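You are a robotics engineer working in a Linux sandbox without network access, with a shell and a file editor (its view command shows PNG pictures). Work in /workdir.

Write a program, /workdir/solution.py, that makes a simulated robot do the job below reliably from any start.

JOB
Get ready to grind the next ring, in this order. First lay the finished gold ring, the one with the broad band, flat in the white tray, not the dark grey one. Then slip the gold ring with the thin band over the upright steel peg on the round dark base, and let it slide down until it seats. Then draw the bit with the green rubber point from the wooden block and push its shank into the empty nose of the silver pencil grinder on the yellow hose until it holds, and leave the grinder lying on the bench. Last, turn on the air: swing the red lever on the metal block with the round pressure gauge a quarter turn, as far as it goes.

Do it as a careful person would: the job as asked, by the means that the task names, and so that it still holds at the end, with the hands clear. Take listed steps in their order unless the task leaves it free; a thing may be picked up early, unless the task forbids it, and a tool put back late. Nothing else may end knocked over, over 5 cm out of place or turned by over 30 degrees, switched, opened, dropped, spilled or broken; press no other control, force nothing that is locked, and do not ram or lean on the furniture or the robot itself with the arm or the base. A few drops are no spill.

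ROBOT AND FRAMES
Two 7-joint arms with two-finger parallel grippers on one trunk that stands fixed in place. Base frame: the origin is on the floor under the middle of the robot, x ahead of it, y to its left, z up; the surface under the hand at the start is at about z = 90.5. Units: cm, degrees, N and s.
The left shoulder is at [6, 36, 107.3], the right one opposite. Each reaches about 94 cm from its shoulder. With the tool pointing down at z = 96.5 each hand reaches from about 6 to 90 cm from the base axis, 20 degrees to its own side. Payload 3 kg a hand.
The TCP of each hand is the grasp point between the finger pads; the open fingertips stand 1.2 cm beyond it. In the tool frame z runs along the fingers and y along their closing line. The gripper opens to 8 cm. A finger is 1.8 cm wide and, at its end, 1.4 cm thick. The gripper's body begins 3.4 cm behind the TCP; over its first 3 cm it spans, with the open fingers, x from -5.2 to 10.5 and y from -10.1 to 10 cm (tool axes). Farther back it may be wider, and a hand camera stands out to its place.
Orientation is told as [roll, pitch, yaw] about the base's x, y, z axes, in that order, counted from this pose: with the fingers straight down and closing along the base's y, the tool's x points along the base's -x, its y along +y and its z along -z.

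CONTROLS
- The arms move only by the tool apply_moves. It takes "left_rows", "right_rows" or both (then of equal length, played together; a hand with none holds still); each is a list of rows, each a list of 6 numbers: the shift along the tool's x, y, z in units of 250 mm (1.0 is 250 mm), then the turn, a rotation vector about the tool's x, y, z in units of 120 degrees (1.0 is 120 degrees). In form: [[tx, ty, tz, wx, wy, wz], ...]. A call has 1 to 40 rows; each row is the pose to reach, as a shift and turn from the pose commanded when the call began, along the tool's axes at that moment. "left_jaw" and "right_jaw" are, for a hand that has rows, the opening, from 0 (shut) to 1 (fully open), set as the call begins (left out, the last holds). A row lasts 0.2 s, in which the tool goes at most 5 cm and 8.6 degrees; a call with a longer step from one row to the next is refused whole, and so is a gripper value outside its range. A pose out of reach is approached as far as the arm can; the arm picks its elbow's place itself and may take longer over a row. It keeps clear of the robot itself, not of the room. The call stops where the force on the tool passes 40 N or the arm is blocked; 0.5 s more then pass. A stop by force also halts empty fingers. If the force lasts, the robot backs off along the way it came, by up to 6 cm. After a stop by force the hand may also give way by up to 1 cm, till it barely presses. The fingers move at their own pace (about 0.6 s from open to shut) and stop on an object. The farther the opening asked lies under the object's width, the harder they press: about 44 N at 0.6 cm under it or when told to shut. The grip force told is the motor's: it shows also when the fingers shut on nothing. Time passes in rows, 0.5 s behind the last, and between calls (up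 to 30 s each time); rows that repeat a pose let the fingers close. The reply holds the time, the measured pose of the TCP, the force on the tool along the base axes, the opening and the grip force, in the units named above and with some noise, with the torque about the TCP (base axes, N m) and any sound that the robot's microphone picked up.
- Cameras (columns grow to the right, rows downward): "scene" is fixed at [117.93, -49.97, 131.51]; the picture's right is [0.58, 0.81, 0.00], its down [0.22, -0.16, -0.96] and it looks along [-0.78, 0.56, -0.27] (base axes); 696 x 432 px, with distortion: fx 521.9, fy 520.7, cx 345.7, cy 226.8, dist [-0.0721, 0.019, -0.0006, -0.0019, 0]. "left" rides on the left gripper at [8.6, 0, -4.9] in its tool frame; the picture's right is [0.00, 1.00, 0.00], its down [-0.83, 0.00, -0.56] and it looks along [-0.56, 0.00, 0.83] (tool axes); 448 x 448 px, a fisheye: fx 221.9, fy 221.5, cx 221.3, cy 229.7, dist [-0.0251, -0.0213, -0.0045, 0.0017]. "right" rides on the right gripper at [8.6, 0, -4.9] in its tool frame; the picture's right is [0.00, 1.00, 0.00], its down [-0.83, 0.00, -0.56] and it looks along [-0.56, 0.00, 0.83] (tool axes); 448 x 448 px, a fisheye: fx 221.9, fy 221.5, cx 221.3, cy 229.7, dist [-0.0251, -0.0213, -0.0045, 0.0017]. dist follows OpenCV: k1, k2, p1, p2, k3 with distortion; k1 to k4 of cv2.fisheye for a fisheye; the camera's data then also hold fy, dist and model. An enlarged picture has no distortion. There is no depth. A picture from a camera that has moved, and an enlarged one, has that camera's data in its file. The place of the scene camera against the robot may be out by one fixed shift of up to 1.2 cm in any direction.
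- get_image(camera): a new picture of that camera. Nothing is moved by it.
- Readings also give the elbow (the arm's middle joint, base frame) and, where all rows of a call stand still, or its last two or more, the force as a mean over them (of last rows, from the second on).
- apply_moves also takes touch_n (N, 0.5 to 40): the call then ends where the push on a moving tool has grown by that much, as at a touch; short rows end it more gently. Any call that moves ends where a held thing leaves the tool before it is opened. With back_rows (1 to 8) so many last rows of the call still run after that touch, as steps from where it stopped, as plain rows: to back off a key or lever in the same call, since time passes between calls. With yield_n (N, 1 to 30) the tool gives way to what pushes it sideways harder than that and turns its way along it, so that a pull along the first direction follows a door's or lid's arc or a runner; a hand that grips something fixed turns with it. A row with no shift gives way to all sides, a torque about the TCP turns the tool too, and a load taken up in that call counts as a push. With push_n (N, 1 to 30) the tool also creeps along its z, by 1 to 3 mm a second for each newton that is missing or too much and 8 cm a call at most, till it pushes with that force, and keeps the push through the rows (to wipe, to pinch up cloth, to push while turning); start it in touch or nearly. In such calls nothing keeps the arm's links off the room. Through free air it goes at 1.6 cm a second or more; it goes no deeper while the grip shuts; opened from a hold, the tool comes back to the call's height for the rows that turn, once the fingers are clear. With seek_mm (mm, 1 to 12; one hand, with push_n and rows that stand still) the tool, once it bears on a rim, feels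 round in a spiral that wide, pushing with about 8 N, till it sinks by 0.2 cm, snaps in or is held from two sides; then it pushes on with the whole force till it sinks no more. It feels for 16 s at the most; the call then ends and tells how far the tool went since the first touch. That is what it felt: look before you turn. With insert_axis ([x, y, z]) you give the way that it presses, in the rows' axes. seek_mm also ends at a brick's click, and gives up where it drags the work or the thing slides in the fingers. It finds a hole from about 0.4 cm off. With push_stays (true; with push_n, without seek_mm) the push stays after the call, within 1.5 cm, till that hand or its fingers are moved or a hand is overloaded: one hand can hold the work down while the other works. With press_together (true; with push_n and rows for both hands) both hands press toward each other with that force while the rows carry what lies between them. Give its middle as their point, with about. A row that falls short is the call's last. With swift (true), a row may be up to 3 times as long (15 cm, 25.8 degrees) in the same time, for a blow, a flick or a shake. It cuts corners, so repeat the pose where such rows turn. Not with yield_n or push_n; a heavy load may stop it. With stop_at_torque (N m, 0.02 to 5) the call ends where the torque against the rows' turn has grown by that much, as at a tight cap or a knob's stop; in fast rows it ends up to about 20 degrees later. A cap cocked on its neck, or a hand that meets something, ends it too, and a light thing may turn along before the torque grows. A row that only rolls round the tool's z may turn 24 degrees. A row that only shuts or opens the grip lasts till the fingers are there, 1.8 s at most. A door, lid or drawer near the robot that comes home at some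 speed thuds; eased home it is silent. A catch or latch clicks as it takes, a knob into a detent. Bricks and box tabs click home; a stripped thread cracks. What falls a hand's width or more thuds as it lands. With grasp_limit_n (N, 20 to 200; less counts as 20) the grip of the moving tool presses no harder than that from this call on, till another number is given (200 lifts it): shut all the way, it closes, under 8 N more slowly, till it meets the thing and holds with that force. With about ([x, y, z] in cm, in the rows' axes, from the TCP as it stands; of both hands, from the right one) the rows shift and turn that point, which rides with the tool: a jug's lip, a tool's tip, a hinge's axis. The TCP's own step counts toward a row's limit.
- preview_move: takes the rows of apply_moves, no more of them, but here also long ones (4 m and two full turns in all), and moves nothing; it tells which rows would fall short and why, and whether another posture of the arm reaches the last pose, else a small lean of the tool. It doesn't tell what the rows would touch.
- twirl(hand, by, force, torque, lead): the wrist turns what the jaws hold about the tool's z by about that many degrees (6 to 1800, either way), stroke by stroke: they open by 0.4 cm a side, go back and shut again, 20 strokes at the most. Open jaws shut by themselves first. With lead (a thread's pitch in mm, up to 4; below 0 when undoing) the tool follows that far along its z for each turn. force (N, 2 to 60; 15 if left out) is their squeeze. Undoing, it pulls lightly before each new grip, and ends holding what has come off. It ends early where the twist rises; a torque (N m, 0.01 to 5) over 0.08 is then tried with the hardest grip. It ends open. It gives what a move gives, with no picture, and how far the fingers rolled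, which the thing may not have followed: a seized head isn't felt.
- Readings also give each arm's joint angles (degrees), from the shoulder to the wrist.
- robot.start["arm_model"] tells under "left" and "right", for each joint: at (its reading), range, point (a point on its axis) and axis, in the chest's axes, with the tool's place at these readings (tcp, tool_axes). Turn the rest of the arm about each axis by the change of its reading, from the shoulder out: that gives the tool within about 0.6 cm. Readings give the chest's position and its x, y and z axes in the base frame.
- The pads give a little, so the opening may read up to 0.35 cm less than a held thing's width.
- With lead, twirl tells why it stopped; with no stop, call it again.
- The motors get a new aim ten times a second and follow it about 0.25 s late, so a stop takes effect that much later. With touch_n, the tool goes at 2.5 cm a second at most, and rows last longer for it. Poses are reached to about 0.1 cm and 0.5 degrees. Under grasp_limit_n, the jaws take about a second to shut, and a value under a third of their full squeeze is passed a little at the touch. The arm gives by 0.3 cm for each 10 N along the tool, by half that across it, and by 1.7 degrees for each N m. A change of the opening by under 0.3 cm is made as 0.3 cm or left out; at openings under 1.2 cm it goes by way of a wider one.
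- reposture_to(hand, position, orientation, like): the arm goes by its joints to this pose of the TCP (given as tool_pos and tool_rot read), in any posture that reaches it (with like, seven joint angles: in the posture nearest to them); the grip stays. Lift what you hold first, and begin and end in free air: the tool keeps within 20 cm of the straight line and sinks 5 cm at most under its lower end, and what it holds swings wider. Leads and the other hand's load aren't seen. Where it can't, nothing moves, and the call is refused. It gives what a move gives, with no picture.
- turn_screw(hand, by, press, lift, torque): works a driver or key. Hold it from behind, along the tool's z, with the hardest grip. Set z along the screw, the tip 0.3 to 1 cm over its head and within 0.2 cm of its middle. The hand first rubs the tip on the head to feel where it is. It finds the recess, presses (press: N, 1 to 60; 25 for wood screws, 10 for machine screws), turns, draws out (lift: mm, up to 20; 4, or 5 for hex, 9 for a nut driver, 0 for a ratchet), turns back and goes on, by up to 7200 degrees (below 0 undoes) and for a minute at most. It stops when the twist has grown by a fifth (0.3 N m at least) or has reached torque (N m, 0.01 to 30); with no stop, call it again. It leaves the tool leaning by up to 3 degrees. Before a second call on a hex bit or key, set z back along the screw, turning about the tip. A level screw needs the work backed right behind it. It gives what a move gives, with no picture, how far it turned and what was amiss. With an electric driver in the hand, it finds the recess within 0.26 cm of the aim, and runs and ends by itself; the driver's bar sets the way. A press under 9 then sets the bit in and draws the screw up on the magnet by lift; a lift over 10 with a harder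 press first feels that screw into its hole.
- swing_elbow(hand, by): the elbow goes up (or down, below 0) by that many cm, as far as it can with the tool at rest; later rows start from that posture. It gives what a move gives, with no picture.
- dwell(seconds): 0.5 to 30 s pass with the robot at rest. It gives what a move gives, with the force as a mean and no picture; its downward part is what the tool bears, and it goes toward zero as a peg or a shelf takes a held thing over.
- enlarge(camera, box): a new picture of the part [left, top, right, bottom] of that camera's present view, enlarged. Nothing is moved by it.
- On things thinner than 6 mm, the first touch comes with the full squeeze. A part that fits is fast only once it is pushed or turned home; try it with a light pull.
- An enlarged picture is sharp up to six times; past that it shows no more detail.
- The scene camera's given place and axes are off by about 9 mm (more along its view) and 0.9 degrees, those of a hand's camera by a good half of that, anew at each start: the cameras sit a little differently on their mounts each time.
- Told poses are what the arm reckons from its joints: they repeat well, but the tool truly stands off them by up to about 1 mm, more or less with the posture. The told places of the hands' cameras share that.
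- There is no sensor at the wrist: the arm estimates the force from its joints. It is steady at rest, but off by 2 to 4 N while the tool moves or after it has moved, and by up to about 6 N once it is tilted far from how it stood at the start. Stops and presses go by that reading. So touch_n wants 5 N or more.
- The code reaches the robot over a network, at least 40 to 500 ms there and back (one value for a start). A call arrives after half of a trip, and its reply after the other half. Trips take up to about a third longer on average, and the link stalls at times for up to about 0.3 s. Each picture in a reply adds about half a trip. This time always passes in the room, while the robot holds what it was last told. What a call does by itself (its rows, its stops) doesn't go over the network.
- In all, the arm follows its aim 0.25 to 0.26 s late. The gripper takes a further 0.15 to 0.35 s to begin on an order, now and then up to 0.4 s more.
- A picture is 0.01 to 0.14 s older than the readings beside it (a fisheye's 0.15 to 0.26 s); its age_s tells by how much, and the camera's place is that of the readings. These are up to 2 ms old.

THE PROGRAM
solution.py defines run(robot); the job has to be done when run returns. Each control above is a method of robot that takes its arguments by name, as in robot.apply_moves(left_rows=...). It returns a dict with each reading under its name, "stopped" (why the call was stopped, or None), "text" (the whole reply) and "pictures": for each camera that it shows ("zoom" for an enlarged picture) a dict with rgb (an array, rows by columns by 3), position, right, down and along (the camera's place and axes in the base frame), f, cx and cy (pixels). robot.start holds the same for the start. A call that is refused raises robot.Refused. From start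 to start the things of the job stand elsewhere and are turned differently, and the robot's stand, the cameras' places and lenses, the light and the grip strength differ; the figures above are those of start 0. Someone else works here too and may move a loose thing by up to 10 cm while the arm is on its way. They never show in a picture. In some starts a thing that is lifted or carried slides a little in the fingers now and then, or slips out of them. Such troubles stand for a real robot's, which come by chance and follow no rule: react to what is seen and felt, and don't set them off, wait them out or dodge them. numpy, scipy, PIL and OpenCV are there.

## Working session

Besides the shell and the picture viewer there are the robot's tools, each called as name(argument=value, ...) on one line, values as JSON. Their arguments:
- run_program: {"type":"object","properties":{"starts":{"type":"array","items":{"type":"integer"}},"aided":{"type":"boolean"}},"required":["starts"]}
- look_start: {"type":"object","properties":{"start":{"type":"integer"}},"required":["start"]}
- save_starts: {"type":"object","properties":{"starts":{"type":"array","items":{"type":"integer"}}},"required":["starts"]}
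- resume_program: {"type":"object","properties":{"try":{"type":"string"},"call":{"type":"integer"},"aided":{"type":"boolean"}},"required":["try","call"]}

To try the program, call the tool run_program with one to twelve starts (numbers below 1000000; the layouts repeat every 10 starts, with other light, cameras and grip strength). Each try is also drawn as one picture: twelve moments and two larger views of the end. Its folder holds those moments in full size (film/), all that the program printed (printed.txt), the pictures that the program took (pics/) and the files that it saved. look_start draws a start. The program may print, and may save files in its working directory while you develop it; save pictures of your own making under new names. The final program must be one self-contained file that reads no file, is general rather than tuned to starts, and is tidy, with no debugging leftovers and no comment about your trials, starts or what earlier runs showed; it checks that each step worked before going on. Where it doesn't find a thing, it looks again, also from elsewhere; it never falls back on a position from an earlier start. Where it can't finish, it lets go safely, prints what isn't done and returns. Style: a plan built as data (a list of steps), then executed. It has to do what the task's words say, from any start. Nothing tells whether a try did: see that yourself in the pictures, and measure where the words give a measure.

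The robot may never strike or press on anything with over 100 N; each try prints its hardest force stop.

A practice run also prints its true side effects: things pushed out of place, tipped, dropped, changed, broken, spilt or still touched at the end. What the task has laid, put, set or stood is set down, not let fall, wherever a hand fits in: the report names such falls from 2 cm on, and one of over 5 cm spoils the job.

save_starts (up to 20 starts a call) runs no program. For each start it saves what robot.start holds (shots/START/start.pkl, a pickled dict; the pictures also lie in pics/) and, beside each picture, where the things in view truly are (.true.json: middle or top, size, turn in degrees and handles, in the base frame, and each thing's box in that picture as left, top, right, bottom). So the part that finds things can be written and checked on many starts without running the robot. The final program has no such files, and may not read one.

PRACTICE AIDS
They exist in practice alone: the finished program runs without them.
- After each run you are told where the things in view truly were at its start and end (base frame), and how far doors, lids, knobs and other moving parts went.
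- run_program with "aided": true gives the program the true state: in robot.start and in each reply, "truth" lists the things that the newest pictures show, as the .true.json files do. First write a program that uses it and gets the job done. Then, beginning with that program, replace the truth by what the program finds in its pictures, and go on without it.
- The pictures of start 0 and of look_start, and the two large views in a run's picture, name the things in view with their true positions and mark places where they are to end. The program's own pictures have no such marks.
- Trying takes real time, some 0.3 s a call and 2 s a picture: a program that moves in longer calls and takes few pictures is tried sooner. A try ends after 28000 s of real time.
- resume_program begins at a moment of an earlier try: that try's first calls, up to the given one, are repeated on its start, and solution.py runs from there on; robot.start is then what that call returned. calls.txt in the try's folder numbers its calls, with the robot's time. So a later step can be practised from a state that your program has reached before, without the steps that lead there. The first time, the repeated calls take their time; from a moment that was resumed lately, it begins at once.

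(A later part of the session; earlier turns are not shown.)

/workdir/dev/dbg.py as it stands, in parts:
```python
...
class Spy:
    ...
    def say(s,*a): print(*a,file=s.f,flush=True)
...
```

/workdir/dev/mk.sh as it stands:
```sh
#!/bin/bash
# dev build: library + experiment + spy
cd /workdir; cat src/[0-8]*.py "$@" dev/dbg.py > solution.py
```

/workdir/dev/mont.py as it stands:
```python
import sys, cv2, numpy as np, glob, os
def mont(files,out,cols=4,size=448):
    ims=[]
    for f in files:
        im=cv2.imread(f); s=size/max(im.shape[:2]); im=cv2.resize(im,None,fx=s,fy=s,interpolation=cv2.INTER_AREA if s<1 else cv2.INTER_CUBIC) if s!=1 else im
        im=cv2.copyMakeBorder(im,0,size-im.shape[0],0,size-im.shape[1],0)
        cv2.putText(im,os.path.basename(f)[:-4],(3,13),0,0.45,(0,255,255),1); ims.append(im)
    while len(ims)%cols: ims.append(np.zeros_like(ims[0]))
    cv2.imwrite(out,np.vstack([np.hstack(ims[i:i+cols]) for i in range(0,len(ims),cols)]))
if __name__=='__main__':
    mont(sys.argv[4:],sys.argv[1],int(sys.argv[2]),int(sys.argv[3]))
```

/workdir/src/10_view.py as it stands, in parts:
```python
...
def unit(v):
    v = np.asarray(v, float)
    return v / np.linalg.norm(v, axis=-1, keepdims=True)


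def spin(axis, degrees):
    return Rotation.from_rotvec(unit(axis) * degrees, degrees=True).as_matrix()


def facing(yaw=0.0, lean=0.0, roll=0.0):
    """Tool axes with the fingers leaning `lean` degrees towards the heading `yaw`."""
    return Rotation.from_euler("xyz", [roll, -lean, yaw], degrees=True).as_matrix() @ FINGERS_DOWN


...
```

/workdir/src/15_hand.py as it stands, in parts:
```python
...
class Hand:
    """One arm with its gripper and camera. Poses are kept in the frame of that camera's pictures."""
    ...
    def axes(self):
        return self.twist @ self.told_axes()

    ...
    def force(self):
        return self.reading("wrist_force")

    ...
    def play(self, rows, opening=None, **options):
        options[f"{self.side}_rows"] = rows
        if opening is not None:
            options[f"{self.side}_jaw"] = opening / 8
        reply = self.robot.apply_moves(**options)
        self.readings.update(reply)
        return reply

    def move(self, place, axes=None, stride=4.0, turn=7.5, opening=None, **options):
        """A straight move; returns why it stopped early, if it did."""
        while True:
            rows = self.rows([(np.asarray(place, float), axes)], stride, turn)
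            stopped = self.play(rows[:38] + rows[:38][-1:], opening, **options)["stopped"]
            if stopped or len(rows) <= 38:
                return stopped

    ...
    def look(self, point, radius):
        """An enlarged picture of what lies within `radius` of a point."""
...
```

View /workdir/v/a.png

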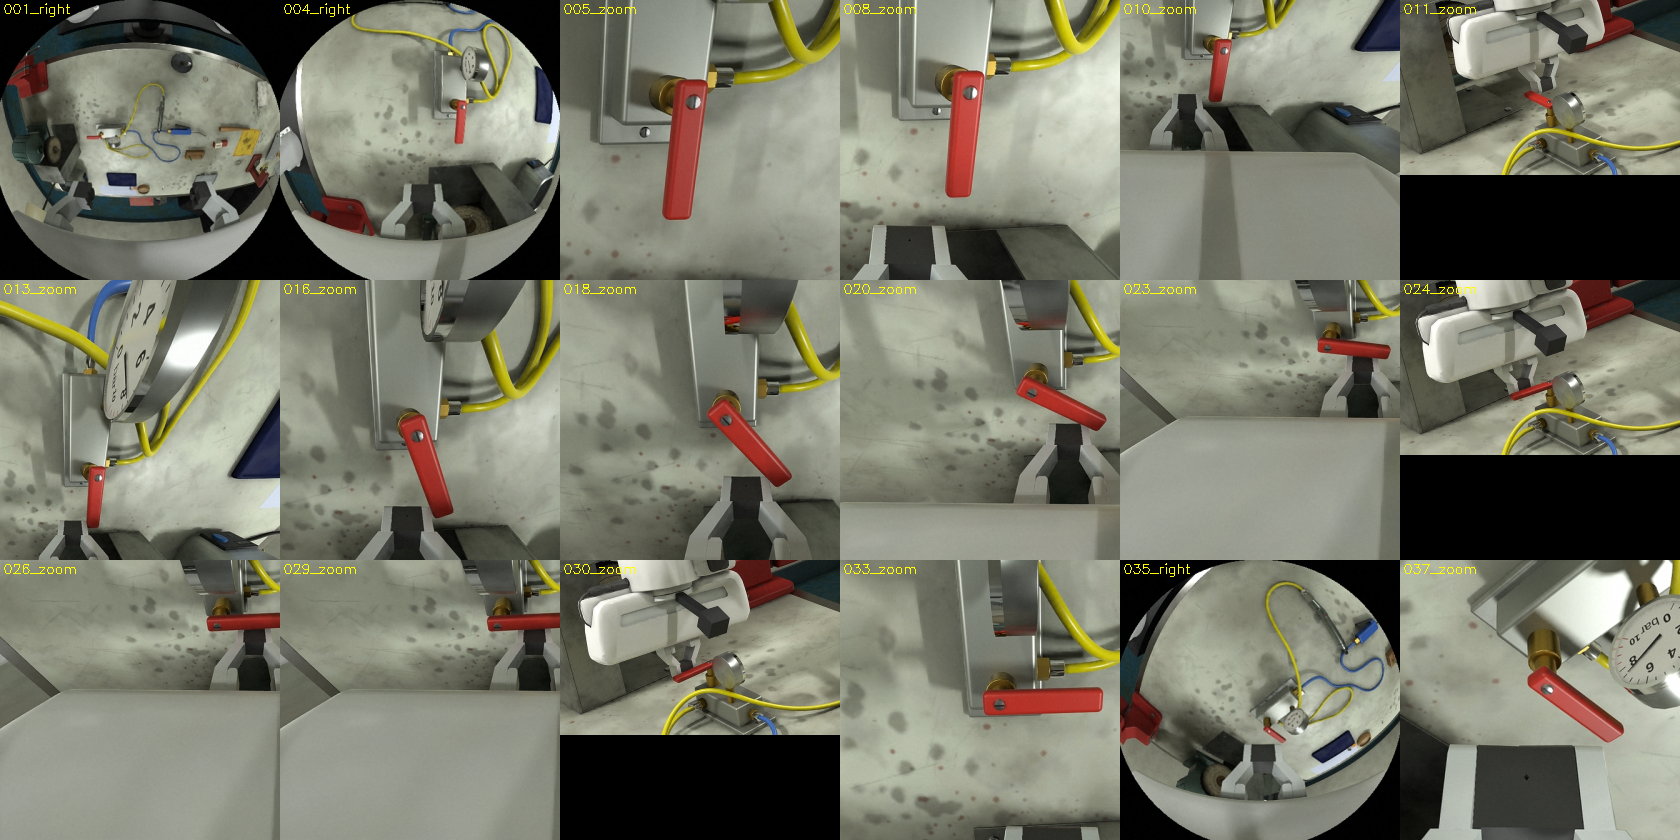

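```bash
cd /workdir
cat dev/e2.py dev/e3.py; ls runs/005_start0/pics runs/006_start0/pics | grep png | tr '\n' ' '; python3 dev/mont.py v/a.png 5 330 $(ls runs/005_start0/pics/*.png | tail -n +4 | head -20)
```

```text
def run(robot):
    b=Bot(robot)
    def go(h,p,R):
        rows=b.rows(h,p,R); rows+=[rows[-1]]*2
        b.upd(robot.apply_moves(**{h+'_rows':rows}))
        print(h,p,b.last[h+'_tool_pos'],b.last[h+'_tool_rot'],b.last[h+'_joint angles'])
    b.log.append(('start',robot.start))
    go('right',[45,-30,120],rpy(0,0,0))
    for p,o in [([48,42,108],(0,0,0)),([48,22,108],(0,0,0)),([48,2,108],(0,0,0)),([52,15,107],(0,0,-70)),([52,25,107],(0,0,70)),([52,20,106],(0,22,0)),([56,20,106],(0,-22,0)),([52,15,106],(-22,0,0)),([52,25,106],(22,0,0)),([68,15,108],(0,0,0))]:
        go('left',p,rpy(*o)); b.pic('left','cal')
    b.zoom('left',[50,270,200,420],'fing'); b.zoom('left',[250,270,400,420],'fing')
    b.move('left',[50,35,115],jaw=0); robot.dwell(seconds=1); b.pic('left','shut'); b.zoom('left',[170,280,270,380],'fing')
    for p,o in [([50,-10,108],(0,0,0)),([60,-12,108],(0,0,0)),([52,-15,107],(0,0,-60)),([52,-5,107],(0,0,70)),([52,-10,106],(0,22,0)),([56,-10,106],(0,-22,0)),([52,-15,106],(-22,0,0)),([52,-5,106],(22,0,0))]:
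        go('right',p,rpy(*o)); b.pic('right','cal')
    b.zoom('right',[50,270,200,420],'fing'); b.zoom('right',[250,270,400,420],'fing')
    b.move('right',[50,-20,115],rpy(0,0,0),jaw=0); robot.dwell(seconds=1); b.pic('right','shut'); b.zoom('right',[170,280,270,380],'fing')
    b.save()
def run0(robot):
    rd=dict(robot.start); L=Hand(robot,'left',rd); R=Hand(robot,'right',rd); T=robot.truth; say=robot.say
    def scene(P,half=60):
        v=robot.start['pictures']['scene']; u,w=View(v).project(np.array(P,float)); robot.enlarge(camera='scene',box=[int(u-half*1.6),int(w-half),int(u+half*1.6),int(w+half)])
    A=facing(-20,22)
    head=np.array([81.2,9.1,94.9])
    L.move(head+[-3,1,8],A,opening=2.5); L.move(head+[0,0,3.5]); L.look(head,3); say(T['green rubber point'])
    L.move(head); L.move(head); L.look(head,3); scene(head,36)
    L.grip(0); L.look(head,3); say(T['green rubber point']);scene(head,36)
    L.move(head+[0.2,0,3],stride=0.5); L.look(L.place-UP,3); say(T['green rubber point']);scene(head,36)
    s_tool=A.T@np.array([-np.sin(np.radians(4)),0,-1.]); s_tool[1]=0; s_tool=unit(s_tool)
    L.move([70,22,108]); L.look(L.place-UP,3)
    g=np.array([63.2,-5.22,91.6]); G=facing(-2.3,1.7)
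    R.move(g+[0,0,12],G,opening=3.4); R.move(g+[0,0,3]); R.move(g+[0,0,.1],stride=1); R.grip(0); R.look(g+[3,0,0],6)
    R.move(g+[0,0,6],stride=1.5); R.look(R.place+[3,0,0],6); robot.get_image(camera='scene'); say(T['pencil air grinder'],T['knurled throttle collar'])
    eps=35; G2=facing(90,eps); d=-G2[:,0]; g2=np.array([61,-3,102.])
    R.move(g2,G2,stride=1.5,turn=5); robot.get_image(camera='scene'); say(T['pencil air grinder'],T['knurled throttle collar'],rd['right_joint angles'])
    nose=g2+d*6.8
    th=np.degrees(np.arctan2(s_tool[0],s_tool[2])); B=spin([1,0,0],-(90-eps))@facing(0,th)
    L.move(nose+d*10,B); say(rd['left_joint angles']); L.move(nose+d*5,stride=1); say(rd['left_joint angles'])
    robot.get_image(camera='scene'); scene(nose+d,36)
    L.take_picture(); R.take_picture(); L.look(nose+d,3); R.look(nose+d,3)
    say(T['pencil air grinder'],T['knurled throttle collar'],T['green rubber point'])
000_left.png 000_right.png 000_scene.png 003_zoom.png 007_zoom.png 008_zoom.png 010_zoom.png 011_zoom.png 014_zoom.png 015_zoom.png 017_zoom.png 023_zoom.png 026_zoom.png 027_scene.png 030_scene.png 033_scene.png 034_zoom.png 035_left.png 036_right.png 037_zoom.png 038_zoom.png 034_left.png 036_right.png 037_scene.png 039_zoom.png 040_zoom.png 045_zoom.png 052_zoom.png 059_zoom.png 067_zoom.png 074_zoom.png 081_zoom.png 085_zoom.png 088_zoom.png 
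```

View /workdir/v/a.png

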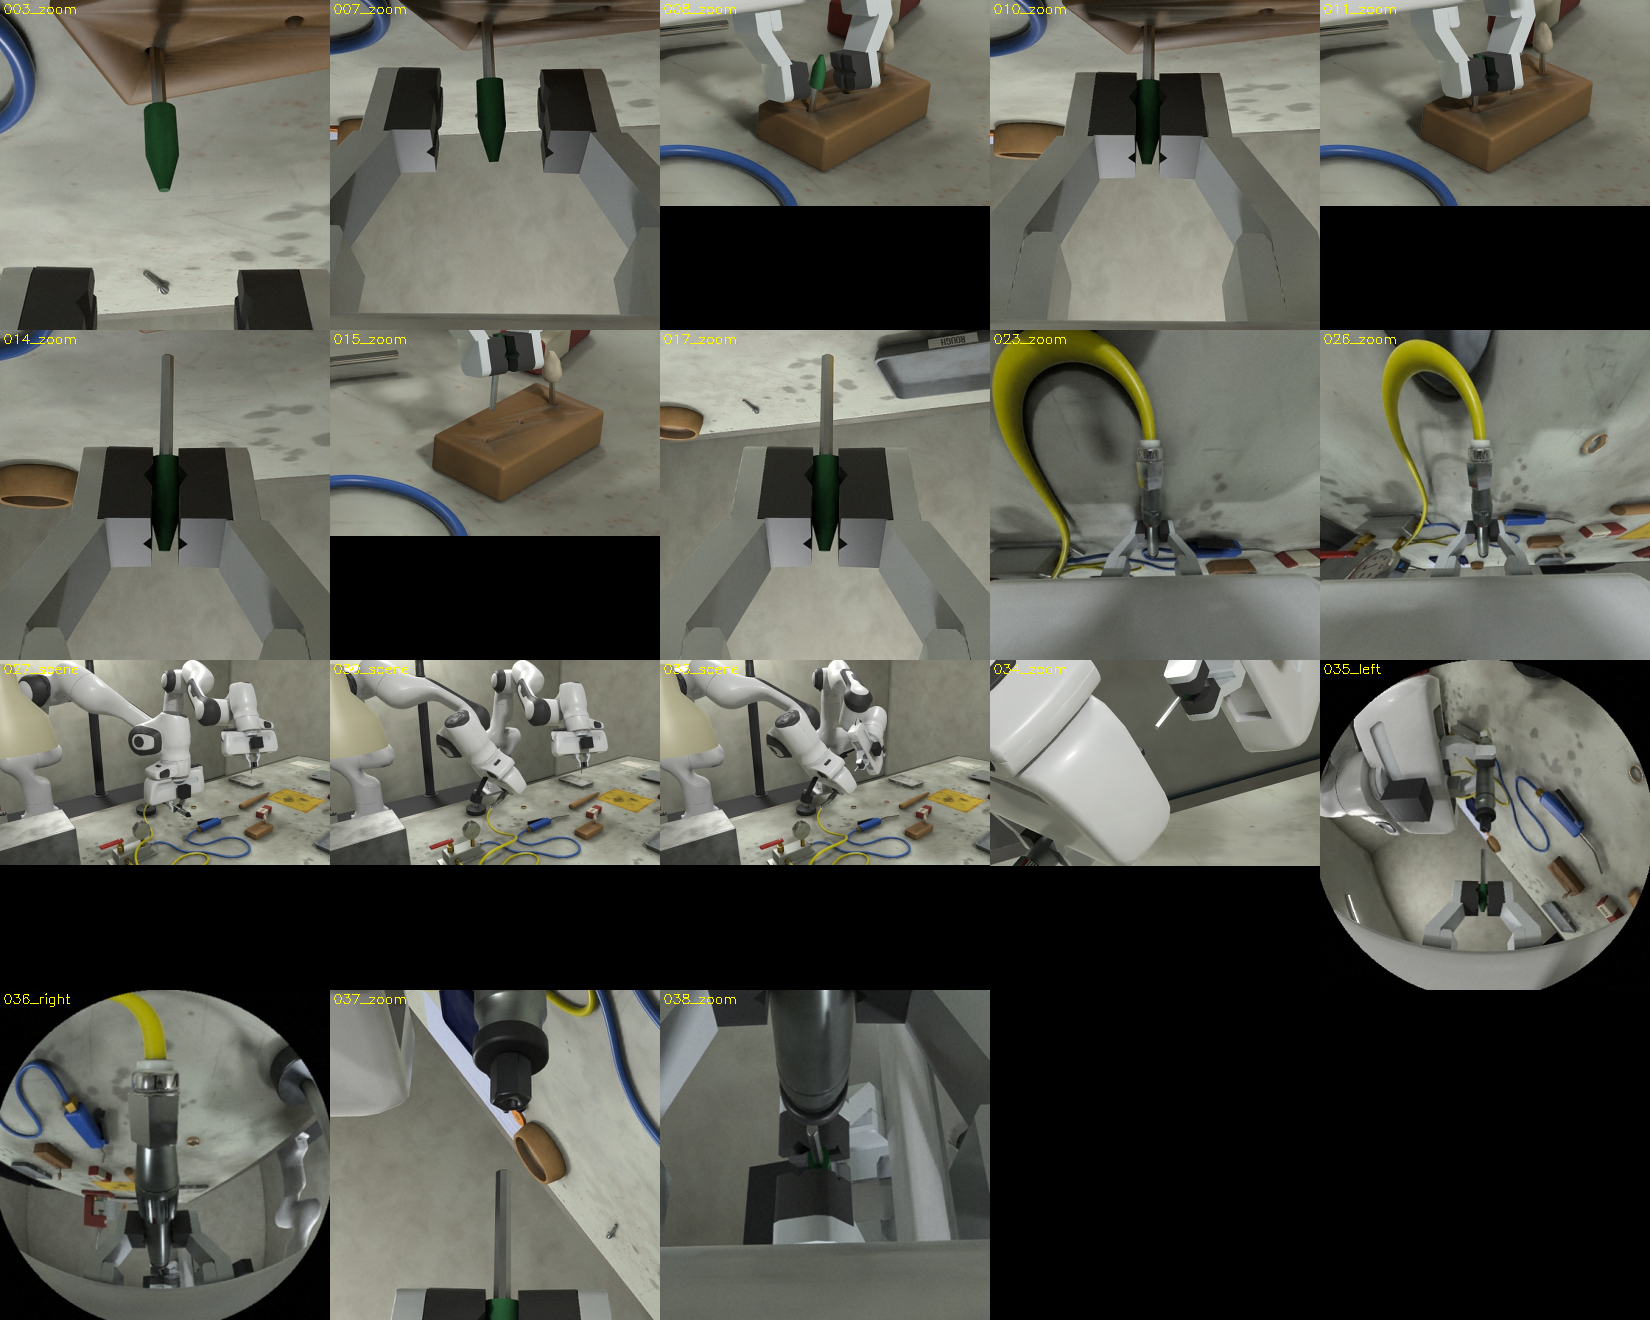

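```bash
cd /workdir; cat dev/e4.py; cat runs/007_start0/dbg.txt | cut -c1-220 | head -50; tail -8 runs/005_start0/calls.txt; cat runs/005_start0/dbg.txt | tail -12 | cut -c1-400
```

```text
def run0(robot):
    rd=dict(robot.start); L=Hand(robot,'left',rd); R=Hand(robot,'right',rd); T=robot.truth; say=robot.say
    d=unit([0,.82,.575]); p0=L.place+L.axes[:,1]*0.12
    def rep(tag): say('  ',tag,'gap',round(float((L.place-R.place)@d),2),'FL',round(L.force@d,1),'FR',round(R.force@d,1),robot.log[-1][2]['text'].split('chest axes')[-1][70:])
    def step(a): return L.play([[*(L.axes.T@(-d*a)/25),0,0,0]]*3)['stopped']
    L.move(p0-d*1.2,stride=.3); rep('start')
    for k in range(30):
        st=step(.2); rep(k)
        if st or L.force@d>32: break
    L.look(L.place-d*2.5,2)
    for k in range(22):
        st=step(-.2); rep(-k)
        if st or L.force@d<-22: break
    L.look(L.place-d*2.5,2)
1 apply_moves {'left_rows': 6} [60.95, 5.85, 107.89] [-57.6, -14.5, 21.7] F[-1.4, -0.2, 2.6] w0.55 g43.8   t 39.6
   start gap 10.47 FL 1.3 FR -2.2 
2 apply_moves {'left_rows': 3} [60.97, 5.71, 107.76] [-57.6, -14.5, 21.7] F[-1.6, -0.1, 2.6] w0.55 g43.9   t 41.0
   0 gap 10.29 FL 1.4 FR -2.2 
3 apply_moves {'left_rows': 3} [60.96, 5.61, 107.69] [-57.6, -14.5, 21.8] F[-1.4, 2.1, 3.5] w0.55 g43.1   t 42.3
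   1 gap 10.22 FL 3.7 FR -4.5 
4 apply_moves {'left_rows': 3} [60.9, 5.43, 107.6] [-57.5, -14.4, 21.7] F[-2.8, 2.4, 4.1] w0.55 g44.4   t 43.7
   2 gap 10.01 FL 4.3 FR -4.9 
5 apply_moves {'left_rows': 3} [60.9, 5.34, 107.5] [-57.6, -14.4, 21.8] F[-2.7, 2.9, 5.1] w0.55 g43.7   t 45.1
   3 gap 9.92 FL 5.3 FR -6.0 
6 apply_moves {'left_rows': 3} [60.94, 5.2, 107.43] [-57.6, -14.4, 21.8] F[-3.5, 3.6, 6.1] w0.55 g43.9   t 46.5
   4 gap 9.86 FL 6.4 FR -7.6 
7 apply_moves {'left_rows': 3} [60.94, 5.13, 107.37] [-57.6, -14.5, 21.8] F[-3.1, 5.0, 6.8] w0.55 g43.7   t 47.9
   5 gap 9.82 FL 8.0 FR -9.9 
8 apply_moves {'left_rows': 3} [60.97, 5.04, 107.27] [-57.6, -14.5, 21.8] F[-3.7, 5.5, 8.0] w0.55 g44.2   t 49.2
   6 gap 9.76 FL 9.1 FR -10.6 
9 apply_moves {'left_rows': 3} [60.97, 4.94, 107.19] [-57.6, -14.6, 21.9] F[-3.1, 7.0, 9.0] w0.55 g43.9   t 50.6
   7 gap 9.7 FL 10.9 FR -11.9 
10 apply_moves {'left_rows': 3} [61.02, 4.82, 107.16] [-57.6, -14.6, 21.9] F[-3.0, 8.0, 9.2] w0.55 g43.6   t 52.0
   8 gap 9.65 FL 11.8 FR -13.6 
11 apply_moves {'left_rows': 3} [61.03, 4.75, 107.07] [-57.6, -14.6, 22.0] F[-3.4, 8.4, 10.4] w0.55 g44.3   t 53.4
   9 gap 9.61 FL 12.8 FR -15.1 
12 apply_moves {'left_rows': 3} [61.02, 4.47, 106.88] [-57.6, -14.6, 22.0] F[-3.1, 7.5, 9.0] w0.55 g43.9   t 54.8
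   10 gap 9.17 FL 11.3 FR -12.8 
13 apply_moves {'left_rows': 3} [61.02, 4.41, 106.83] [-57.6, -14.6, 22.0] F[-2.8, 9.6, 9.6] w0.55 g43.8   t 56.1
   11 gap 9.17 FL 13.4 FR -14.7 
14 apply_moves {'left_rows': 3} [61.0, 4.34, 106.78] [-57.7, -14.8, 22.0] F[-2.6, 11.5, 11.5] w0.55 g44.1   t 57.5
   12 gap 9.18 FL 16.0 FR -17.1 
15 apply_moves {'left_rows': 3} [61.01, 4.29, 106.69] [-57.7, -14.8, 22.0] F[-2.0, 12.4, 12.7] w0.55 g44.2   t 58.9
   13 gap 9.18 FL 17.4 FR -18.3 
16 apply_moves {'left_rows': 3} [61.06, 4.18, 106.66] [-57.6, -14.9, 22.1] F[-1.8, 14.3, 13.7] w0.55 g44.4   t 60.3
   14 gap 9.15 FL 19.6 FR -19.8 
17 apply_moves {'left_rows': 3} [61.07, 4.09, 106.59] [-57.7, -14.9, 22.2] F[-2.3, 15.9, 15.4] w0.55 g43.9   t 61.6
   15 gap 9.17 FL 21.9 FR -23.5 
18 apply_moves {'left_rows': 3} [61.11, 4.03, 106.51] [-57.7, -14.9, 22.2] F[-2.5, 17.0, 16.2] w0.55 g44.1   t 63.0
   16 gap 9.14 FL 23.2 FR -26.1 
19 apply_moves {'left_rows': 3} [61.16, 3.95, 106.44] [-57.7, -14.9, 22.2] F[-2.9, 18.5, 17.1] w0.55 g44.4   t 64.4
   17 gap 9.13 FL 25.0 FR -25.9 
20 apply_moves {'left_rows': 3} [61.16, 3.86, 106.39] [-57.7, -14.9, 22.4] F[-2.7, 21.4, 18.2] w0.55 g44.2   t 65.8
   18 gap 9.13 FL 28.0 FR -28.1 
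21 apply_moves {'left_rows': 3} [61.18, 3.8, 106.34] [-57.7, -15.0, 22.4] F[-2.4, 22.8, 19.6] w0.55 g44.4   t 67.2
   19 gap 9.12 FL 29.9 FR -31.5 
22 apply_moves {'left_rows': 3} [61.2, 3.71, 106.25] [-57.7, -15.0, 22.5] F[-2.8, 24.7, 20.1] w0.55 g44.3   t 68.6
   20 gap 9.08 FL 31.8 FR -31.2 
23 apply_moves {'left_rows': 3} [61.2, 3.61, 106.17] [-57.6, -15.0, 22.5] F[-3.1, 25.5, 19.8] w0.55 g43.9   t 69.9
   21 gap 8.99 FL 32.2 FR -32.1 
24 enlarge {'camera': 'left', 'box': [179, 235, 263, 319]}
25 apply_moves {'left_rows': 3} [61.2, 3.64, 106.22] [-57.6, -15.0, 22.4] F[-3.1, 24.5, 18.4] w0.55 g43.7   t 71.7
   0 gap 9.0 FL 30.6 FR -30.7 
26 apply_moves {'left_rows': 3} [61.16, 3.72, 106.25] [-57.6, -15.0, 22.4] F[-3.1, 22.5, 17.1] w0.55 g43.9   t 73.1
26 34.5 s apply_moves
27 36.5 s apply_moves
28 36.7 s get_image
29 37.1 s enlarge
30 37.5 s get_image
31 37.9 s get_image
32 38.3 s enlarge
33 38.7 s enlarge
{'name': 'pencil air grinder', 'centre': [61.0, -3.3, 101.3], 'size': [1.6, 1.6, 15.0], 'yaw': 109.0, 'tilt': 55, 'foot_top_z': [96.3, 106.4]} {'name': 'knurled throttle collar', 'centre': [60.9, -5.2, 100.0], 'handles': [[60.9, -5.2, 100.0]], 'moves': 'turns', 'axis': [0.01, 0.82, 0.58], 'pivot': [60.9, -9.5, 97.0], 'now': 0.0, 'shut_open': [0.0, 90.0]} [-18.3, 18.8, 46.8, 115.3, 29.3, 39.1, -85.
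26 apply_moves {'left_rows': 9} [61.01, 10.8, 111.6] [-57.4, -14.8, 21.7] F[-1.6, 0.6, 3.0] w0.55 g43.6   t 34.5
[2.3, -4.4, 18.7, 128.6, 85.9, 32.6, -33.5]
27 apply_moves {'left_rows': 6} [60.91, 6.79, 108.68] [-57.6, -14.5, 21.7] F[-2.6, -0.2, 2.2] w0.55 g45.0   t 36.5
[5.1, 0.8, 21.4, 126.4, 92.3, 27.5, -38.4]
28 get_image {'camera': 'scene'}
29 enlarge {'camera': 'scene', 'box': [352, 211, 467, 283]}
30 get_image {'camera': 'left'}
31 get_image {'camera': 'right'}
32 enlarge {'camera': 'left', 'box': [160, 190, 278, 308]}
33 enlarge {'camera': 'right', 'box': [183, 340, 259, 416]}
{'name': 'pencil air grinder', 'centre': [61.0, -3.3, 101.4], 'size': [1.6, 1.6, 15.0], 'yaw': 110.0, 'tilt': 55, 'foot_top_z': [96.3, 106.5]} {'name': 'knurled throttle collar', 'centre': [61.0, -5.2, 100.0], 'handles': [[61.0, -5.2, 100.0]], 'moves': 'turns', 'axis': [0.0, 0.82, 0.58], 'pivot': [61.0, -9.4, 97.1], 'now': 0.0, 'shut_open': [0.0, 90.0]} {'name': 'green rubber point', 'centre': [60
```

```bash
cd /workdir; cat > dev/e8.py <<E
def run0(robot):
    rd=dict(robot.start); L=Hand(robot,'left',rd); R=Hand(robot,'right',rd); T=robot.truth; say=robot.say
    d=unit([0,.82,.575]); p0=L.place+L.axes[:,1]*0.12-d*0.7; B=L.axes; e=np.cross(L.axes[:,1],d)
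    say('e',e)
    def rep(tag): say('  ##',tag,'gap',round(float((L.place-R.place)@d),2),'FL',L.force@np.array([d,e,B[:,1]]).T,'FR',R.force@np.array([d,e,B[:,1]]).T)
    for ax,off in [(e,o) for o in (0,.1,-.1,.2,-.2,.3,-.3)]+[(B[:,1],o) for o in (.1,-.1,.2,-.2)]:
        p=p0+ax*off
        L.move(p,B,stride=.5); rep('start')
        L.move(p-d*1.8,B,stride=.12,touch_n=7); rep((ax.round(1),off)); L.look(L.place-d*2.5,1.5); b=T['green rubber point']; say('  ## bit',b['centre'],b['tilt'],b['yaw'])
        L.move(p,B,stride=.3)
    L.look(L.place-d*2.5,2)
E
dev/mk.sh dev/e8.py
```

```text
(no output)
```

resume_program(try="runs/005_start0", call=27, aided=true)

```text
start 0: the program ran to its end; ended at 124 s after 48 calls; force stops 0; side effects: rubber bit tipped; grinder was pushed out of place; grinder is still touched; rubber bit is still touched; picture: runs/011_start0/film.png
truly, at the start (base frame, cm): broad cast ring middle [56.2, 8.3, 90.8], turned -55.0 degrees; white ring tray top [50.7, 46.3, 90.8], turned 179.0 degrees; rough ring middle [60.1, 21.9, 90.7], turned -97.0 degrees; steel ring peg top [48.2, -7.0, 94.4], turned 179.0 degrees; pencil air grinder middle [62.5, -5.2, 91.5], turned 79.0 degrees; red air cock middle [69.0, -28.8, 96.7], turned to 0.0 degrees (shut 0.0, open 90.0); steel ring peg middle [48.2, -7.0, 94.7], turned 179.0 degrees; knurled throttle collar middle [60.2, -5.1, 91.4], turned to 0.0 degrees (shut 0.0, open 90.0); wooden ring stick middle [66.8, 31.0, 91.6], turned 94.0 degrees; yellow grinder hose middle [71.6, -17.0, 91.9]; cotton polishing mop middle [71.0, -45.6, 102.0], turned to 0.0 degrees (shut 0.0, open 360.0); red rouge bar middle [75.0, 24.0, 91.6], turned 100.0 degrees
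truly, at the end (base frame, cm): broad cast ring middle [56.2, 8.3, 90.8], turned -55.0 degrees; white ring tray top [50.7, 46.3, 90.8], turned 179.0 degrees; rough ring middle [60.1, 21.9, 90.7], turned -97.0 degrees; steel ring peg top [48.2, -7.0, 94.4], turned 179.0 degrees; pencil air grinder middle [61.1, -3.7, 101.0], turned 110.0 degrees; red air cock middle [69.0, -28.8, 96.7], turned to 0.0 degrees (shut 0.0, open 90.0); green rubber point middle [60.8, 4.8, 107.4], turned 127.0 degrees; knurled throttle collar middle [61.1, -5.6, 99.7], turned to 0.0 degrees (shut 0.0, open 90.0); blow gun trigger middle [67.2, 3.7, 91.4], turned to -0.0 degrees (shut 0.0, open 14.0); blue blow gun middle [69.6, 6.5, 91.4], turned 90.0 degrees; steel ring peg middle [48.2, -7.0, 94.7], turned 179.0 degrees; blue blow gun hose middle [76.8, -4.8, 91.0]; yellow grinder hose middle [77.2, -17.4, 93.6]; white felt bob middle [80.9, 15.1, 93.5], turned 92.0 degrees; wooden bit block middle [81.1, 12.2, 91.5], turned 91.0 degrees; red rouge bar middle [75.0, 24.0, 91.6], turned 100.0 degrees
truly, parts that move: red air cock turns from 0 (shut) to 90 (open) degrees: 0 at the start, 0 to 0 on the way, 0 at the end; knurled throttle collar turns from 0 (shut) to 90 (open) degrees: 0 at the start, 0 to 0 on the way, 0 at the end; cotton polishing mop turns from 0 (shut) to 360 (open) degrees: 0 at the start, 0 to 0 on the way, 0 at the end; blow gun trigger turns from 0 (shut) to 14 (open) degrees: -0 at the start, -0 to -0 on the way, -0 at the end
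```

```bash
cd /workdir; grep -E '##|^e' runs/011_start0/dbg.txt | grep -v start | cut -c1-200; python3 dev/mont.py v/a.png 6 260 $(ls runs/011_start0/pics/*zoom.png | tail -12)
```

```text
e [ 1.     0.002 -0.003]
  ## (array([ 1.,  0., -0.]), 0) gap 9.77 FL [ 1.648 -0.206 -1.651] FR [-2.252  0.396 -0.972]
  ## bit [60.9, 3.9, 106.5] 55 127.0
  ## (array([ 1.,  0., -0.]), 0.1) gap 9.9 FL [ 7.31  -2.211 -2.919] FR [-6.775  0.001  0.249]
  ## bit [61.0, 3.8, 106.4] 55 127.0
  ## (array([ 1.,  0., -0.]), -0.1) gap 10.17 FL [ 7.538 -1.803 -0.806] FR [-9.57   0.804  1.093]
  ## bit [60.9, 4.0, 106.5] 55 127.0
  ## (array([ 1.,  0., -0.]), 0.2) gap 10.23 FL [ 0.738 -2.703 -0.693] FR [-2.065  0.402  0.503]
  ## bit [61.1, 4.1, 106.5] 55 127.0
  ## (array([ 1.,  0., -0.]), -0.2) gap 10.22 FL [ 4.532 -1.406 -1.576] FR [-6.144  0.798 -0.654]
  ## bit [60.7, 3.9, 106.4] 55 128.0
  ## (array([ 1.,  0., -0.]), 0.3) gap 10.17 FL [ 6.22 -1.01 -2.59] FR [-6.521  1.3    0.057]
  ## bit [61.2, 3.9, 106.4] 55 128.0
  ## (array([ 1.,  0., -0.]), -0.3) gap 10.19 FL [ 4.533 -0.51  -2.8  ] FR [-5.441  1.205  1.304]
  ## bit [60.6, 3.9, 106.4] 55 127.0
  ## (array([-0. ,  0.6, -0.8]), 0.1) gap 9.9 FL [ 3.5   -2.21  -2.541] FR [-5.475 -1.69   2.757]
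  ## bit [60.9, 3.8, 106.3] 55 127.0
  ## (array([-0. ,  0.6, -0.8]), -0.1) gap 10.25 FL [ 6.547 -0.004 -1.143] FR [-7.029  0.502  0.435]
  ## bit [60.9, 3.8, 106.5] 55 127.0
  ## (array([-0. ,  0.6, -0.8]), 0.2) gap 10.22 FL [ 5.842  0.398 -0.662] FR [-8.486  0.495 -1.32 ]
  ## bit [60.9, 3.9, 106.3] 55 127.0
  ## (array([-0. ,  0.6, -0.8]), -0.2) gap 10.18 FL [ 5.499 -1.51  -2.606] FR [-7.364 -2.202 -0.645]
  ## bit [61.0, 3.7, 106.6] 55 128.0
```

View /workdir/v/a.png

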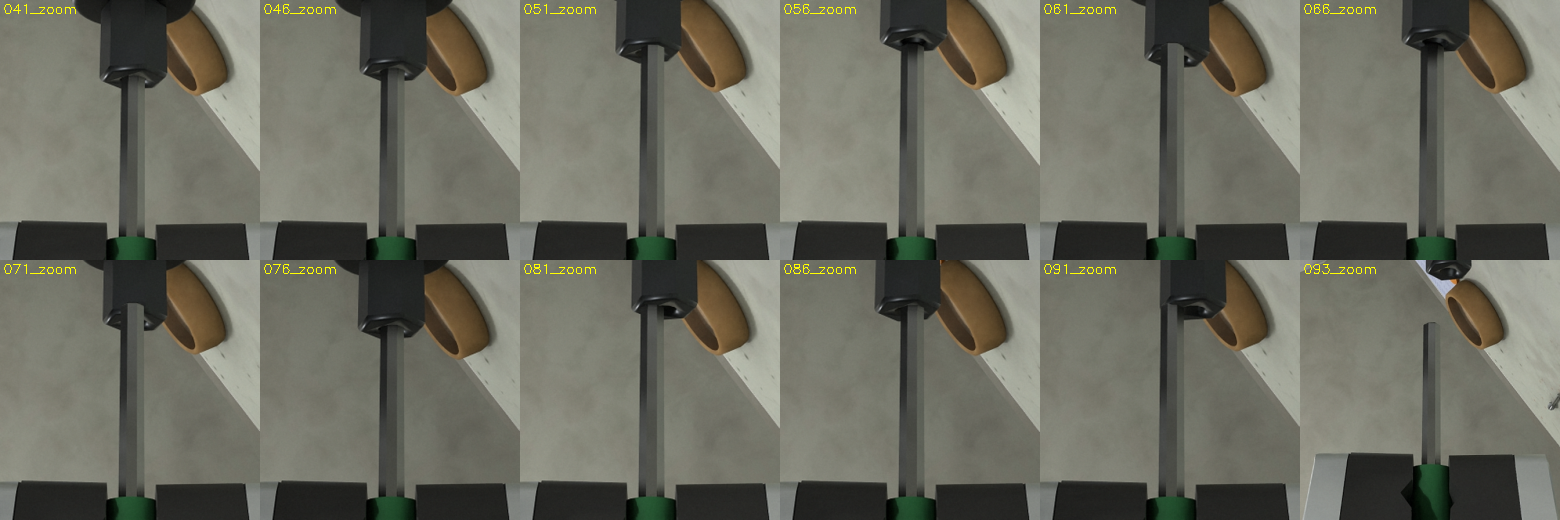

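```bash
cd /workdir; cat > dev/e8.py <<E
def run0(robot):
    rd=dict(robot.start); L=Hand(robot,'left',rd); R=Hand(robot,'right',rd); T=robot.truth; say=robot.say
    d=unit([0,.82,.575]); p0=L.place+L.axes[:,1]*0.12-d*0.7; B=L.axes; e=np.cross(L.axes[:,1],d)
    def rep(tag): say('  ##',tag,'gap',round(float((L.place-R.place)@d),2),'off',(L.place-p0)@np.array([e,B[:,1]]).T,'FL',L.force@np.array([d,e,B[:,1]]).T,'FR',R.force@np.array([d,e,B[:,1]]).T)
    for ax,off in [(e,o) for o in (-.12,.22,-.22,.33,-.3)]+[(B[:,1],o) for o in (-.2,)]:
        p=p0+ax*off
        L.move(p,B,stride=.5)
        L.move(p-d*1.8,B,stride=.12,touch_n=6); rep((ax.round(1),off))
        r=L.play([[0.]*6]*3,push_n=20,seek_mm=4,insert_axis=(-d@L.axes).tolist()); rep('seek'); say('  ##',r['stopped'],r.get('heard'),r['time_s'],r['text'].split('chest axes')[-1][70:], [k for k in r if not k.startswith(('left','right','chest'))])
        L.look(L.place-d*2.5,1.5); b=T['green rubber point']; say('  ## bit',b['centre'],b['tilt'],b['yaw'])
        L.move(L.place+d*3,stride=.3); say('  ##',rd.get('heard'))
    L.look(L.place-d*2.5,2)
E
dev/mk.sh dev/e8.py
```

```text
(no output)
```

resume_program(try="runs/005_start0", call=27, aided=true)

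```text
start 0: the program ran to its end; ended at 159 s after 34 calls; force stops 0; side effects: rubber bit tipped; grinder was pushed out of place; grinder is still touched; rubber bit is still touched; picture: runs/012_start0/film.png
truly, at the start (base frame, cm): broad cast ring middle [56.2, 8.3, 90.8], turned -55.0 degrees; white ring tray top [50.7, 46.3, 90.8], turned 179.0 degrees; rough ring middle [60.1, 21.9, 90.7], turned -97.0 degrees; steel ring peg top [48.2, -7.0, 94.4], turned 179.0 degrees; pencil air grinder middle [62.5, -5.2, 91.5], turned 79.0 degrees; red air cock middle [69.0, -28.8, 96.7], turned to 0.0 degrees (shut 0.0, open 90.0); steel ring peg middle [48.2, -7.0, 94.7], turned 179.0 degrees; knurled throttle collar middle [60.2, -5.1, 91.4], turned to 0.0 degrees (shut 0.0, open 90.0); wooden ring stick middle [66.8, 31.0, 91.6], turned 94.0 degrees; yellow grinder hose middle [71.6, -17.0, 91.9]; cotton polishing mop middle [71.0, -45.6, 102.0], turned to 0.0 degrees (shut 0.0, open 360.0); red rouge bar middle [75.0, 24.0, 91.6], turned 100.0 degrees
truly, at the end (base frame, cm): broad cast ring middle [56.2, 8.3, 90.8], turned -55.0 degrees; white ring tray top [50.7, 46.3, 90.8], turned 179.0 degrees; rough ring middle [60.1, 21.9, 90.7], turned -97.0 degrees; steel ring peg top [48.2, -7.0, 94.4], turned 179.0 degrees; pencil air grinder middle [61.8, -7.0, 99.0], turned 113.0 degrees; red air cock middle [69.0, -28.8, 96.7], turned to 0.0 degrees (shut 0.0, open 90.0); green rubber point middle [60.8, 0.9, 104.7], turned 128.0 degrees; knurled throttle collar middle [61.7, -8.9, 97.7], turned to 0.0 degrees (shut 0.0, open 90.0); blow gun trigger middle [67.2, 3.7, 91.4], turned to -0.0 degrees (shut 0.0, open 14.0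); blue blow gun middle [69.6, 6.5, 91.4], turned 90.0 degrees; steel ring peg middle [48.2, -7.0, 94.7], turned 179.0 degrees; blue blow gun hose middle [76.8, -4.8, 91.0]; yellow grinder hose middle [77.2, -17.9, 93.4]; white felt bob middle [80.9, 15.1, 93.5], turned 92.0 degrees; wooden bit block middle [81.1, 12.2, 91.5], turned 91.0 degrees; red rouge bar middle [75.0, 24.0, 91.6], turned 100.0 degrees
truly, parts that move: red air cock turns from 0 (shut) to 90 (open) degrees: 0 at the start, 0 to 0 on the way, 0 at the end; knurled throttle collar turns from 0 (shut) to 90 (open) degrees: 0 at the start, 0 to 0 on the way, 0 at the end; cotton polishing mop turns from 0 (shut) to 360 (open) degrees: 0 at the start, 0 to 0 on the way, 0 at the end; blow gun trigger turns from 0 (shut) to 14 (open) degrees: -0 at the start, -0 to -0 on the way, -0 at the end
```

```bash
cd /workdir; grep -E '##|^e' runs/012_start0/dbg.txt | cut -c1-500; python3 dev/mont.py v/a.png 7 220 $(ls runs/012_start0/pics/*zoom.png | tail -7)
```

```text
  ## (array([ 1.,  0., -0.]), -0.12) gap 9.86 off [-0.049  0.029] FL [ 1.058 -1.005 -1.33 ] FR [-3.121  0.498 -0.606]
  ## seek gap 9.18 off [0.181 0.07 ] FL [ 3.13  -0.104 -0.977] FR [-3.425  0.802  0.523]
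  ## stopped in row 3 (left hand): it sank and bears again, or is held from two sides; the commanded pose is now the measured one snap 47.5 ap
  ## bit [61.1, 2.7, 105.6] 55 128.0
  ## pop
  ## (array([ 1.,  0., -0.]), 0.22) gap 10.3 off [ 0.237 -0.026] FL [ 2.565 -2.302 -0.511] FR [-4.097 -0.497  0.789]
  ## seek gap 9.21 off [0.347 0.037] FL [ 1.271 -1.604 -0.934] FR [-3.433  0.603  0.884]
  ## stopped in row 3 (left hand): it sank and bears again, or is held from two sides; the commanded pose is now the measured one snap 61.4 .0]]
  ## bit [61.3, 2.0, 105.1] 55 127.0
  ## pop
  ## (array([ 1.,  0., -0.]), -0.22) gap 11.2 off [-0.226  0.007] FL [ 0.197 -1.6   -0.1  ] FR [-1.64  -1.495  1.297]
  ## seek gap 9.2 off [0.315 0.158] FL [ 8.42  -3.493  1.774] FR [-9.461  3.496 -1.161]
  ## None None 89.0  ['stopped', 'text', 'time_s', 'the left tool went since the first touch', 'truth', 'pictures']
  ## bit [61.2, 1.7, 104.8] 55 128.0
  ## pop
  ## (array([ 1.,  0., -0.]), 0.33) gap 11.28 off [ 0.265 -0.043] FL [ 1.321 -3.807 -1.868] FR [-2.557 -2.395  1.389]
  ## seek gap 9.16 off [ 0.556 -0.019] FL [ 0.549 -0.599  0.265] FR [-1.927  0.006  1.7  ]
  ## stopped in row 3 (left hand): it sank and bears again, or is held from two sides; the commanded pose is now the measured one snap 103.8 ap
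  ## bit [61.4, 1.3, 104.7] 55 127.0
  ## pop
  ## (array([ 1.,  0., -0.]), -0.3) gap 12.01 off [-0.363  0.028] FL [ 1.049 -0.404 -0.971] FR [-3.474 -0.299  0.249]
  ## seek gap 6.57 off [-1.004 -0.283] FL [ 2.296 -0.108 -2.052] FR [-5.243  0.5   -0.02 ]
  ## stopped in row 3 (left hand): it sank and bears again, or is held from two sides; the commanded pose is now the measured one None 133.1 .0]]
  ## bit [60.0, -1.7, 102.9] 56 128.0
  ## pop
  ## (array([-0. ,  0.6, -0.8]), -0.2) gap 12.74 off [ 0.    -0.202] FL [ 1.345 -1.307 -1.738] FR [-3.058  2.41   2.607]
  ## seek gap 7.5 off [-0.19  -0.196] FL [ 4.375 -1.803 -0.829] FR [-3.925  2.902  0.531]
  ## stopped in row 3 (left hand): it sank and bears again, or is held from two sides; the commanded pose is now the measured one None 155.1 opped in row 3 (left hand): it sank and bears again, or is held from two sides; the commanded pose is now the measured one ['stopped', 'text', 'time_s', 'the left tool went since the first touch', 'stopped in row 3 (left hand)', 'truth', 'pictures']
  ## bit [60.8, -1.4, 103.0] 54 128.0
  ## pop
```

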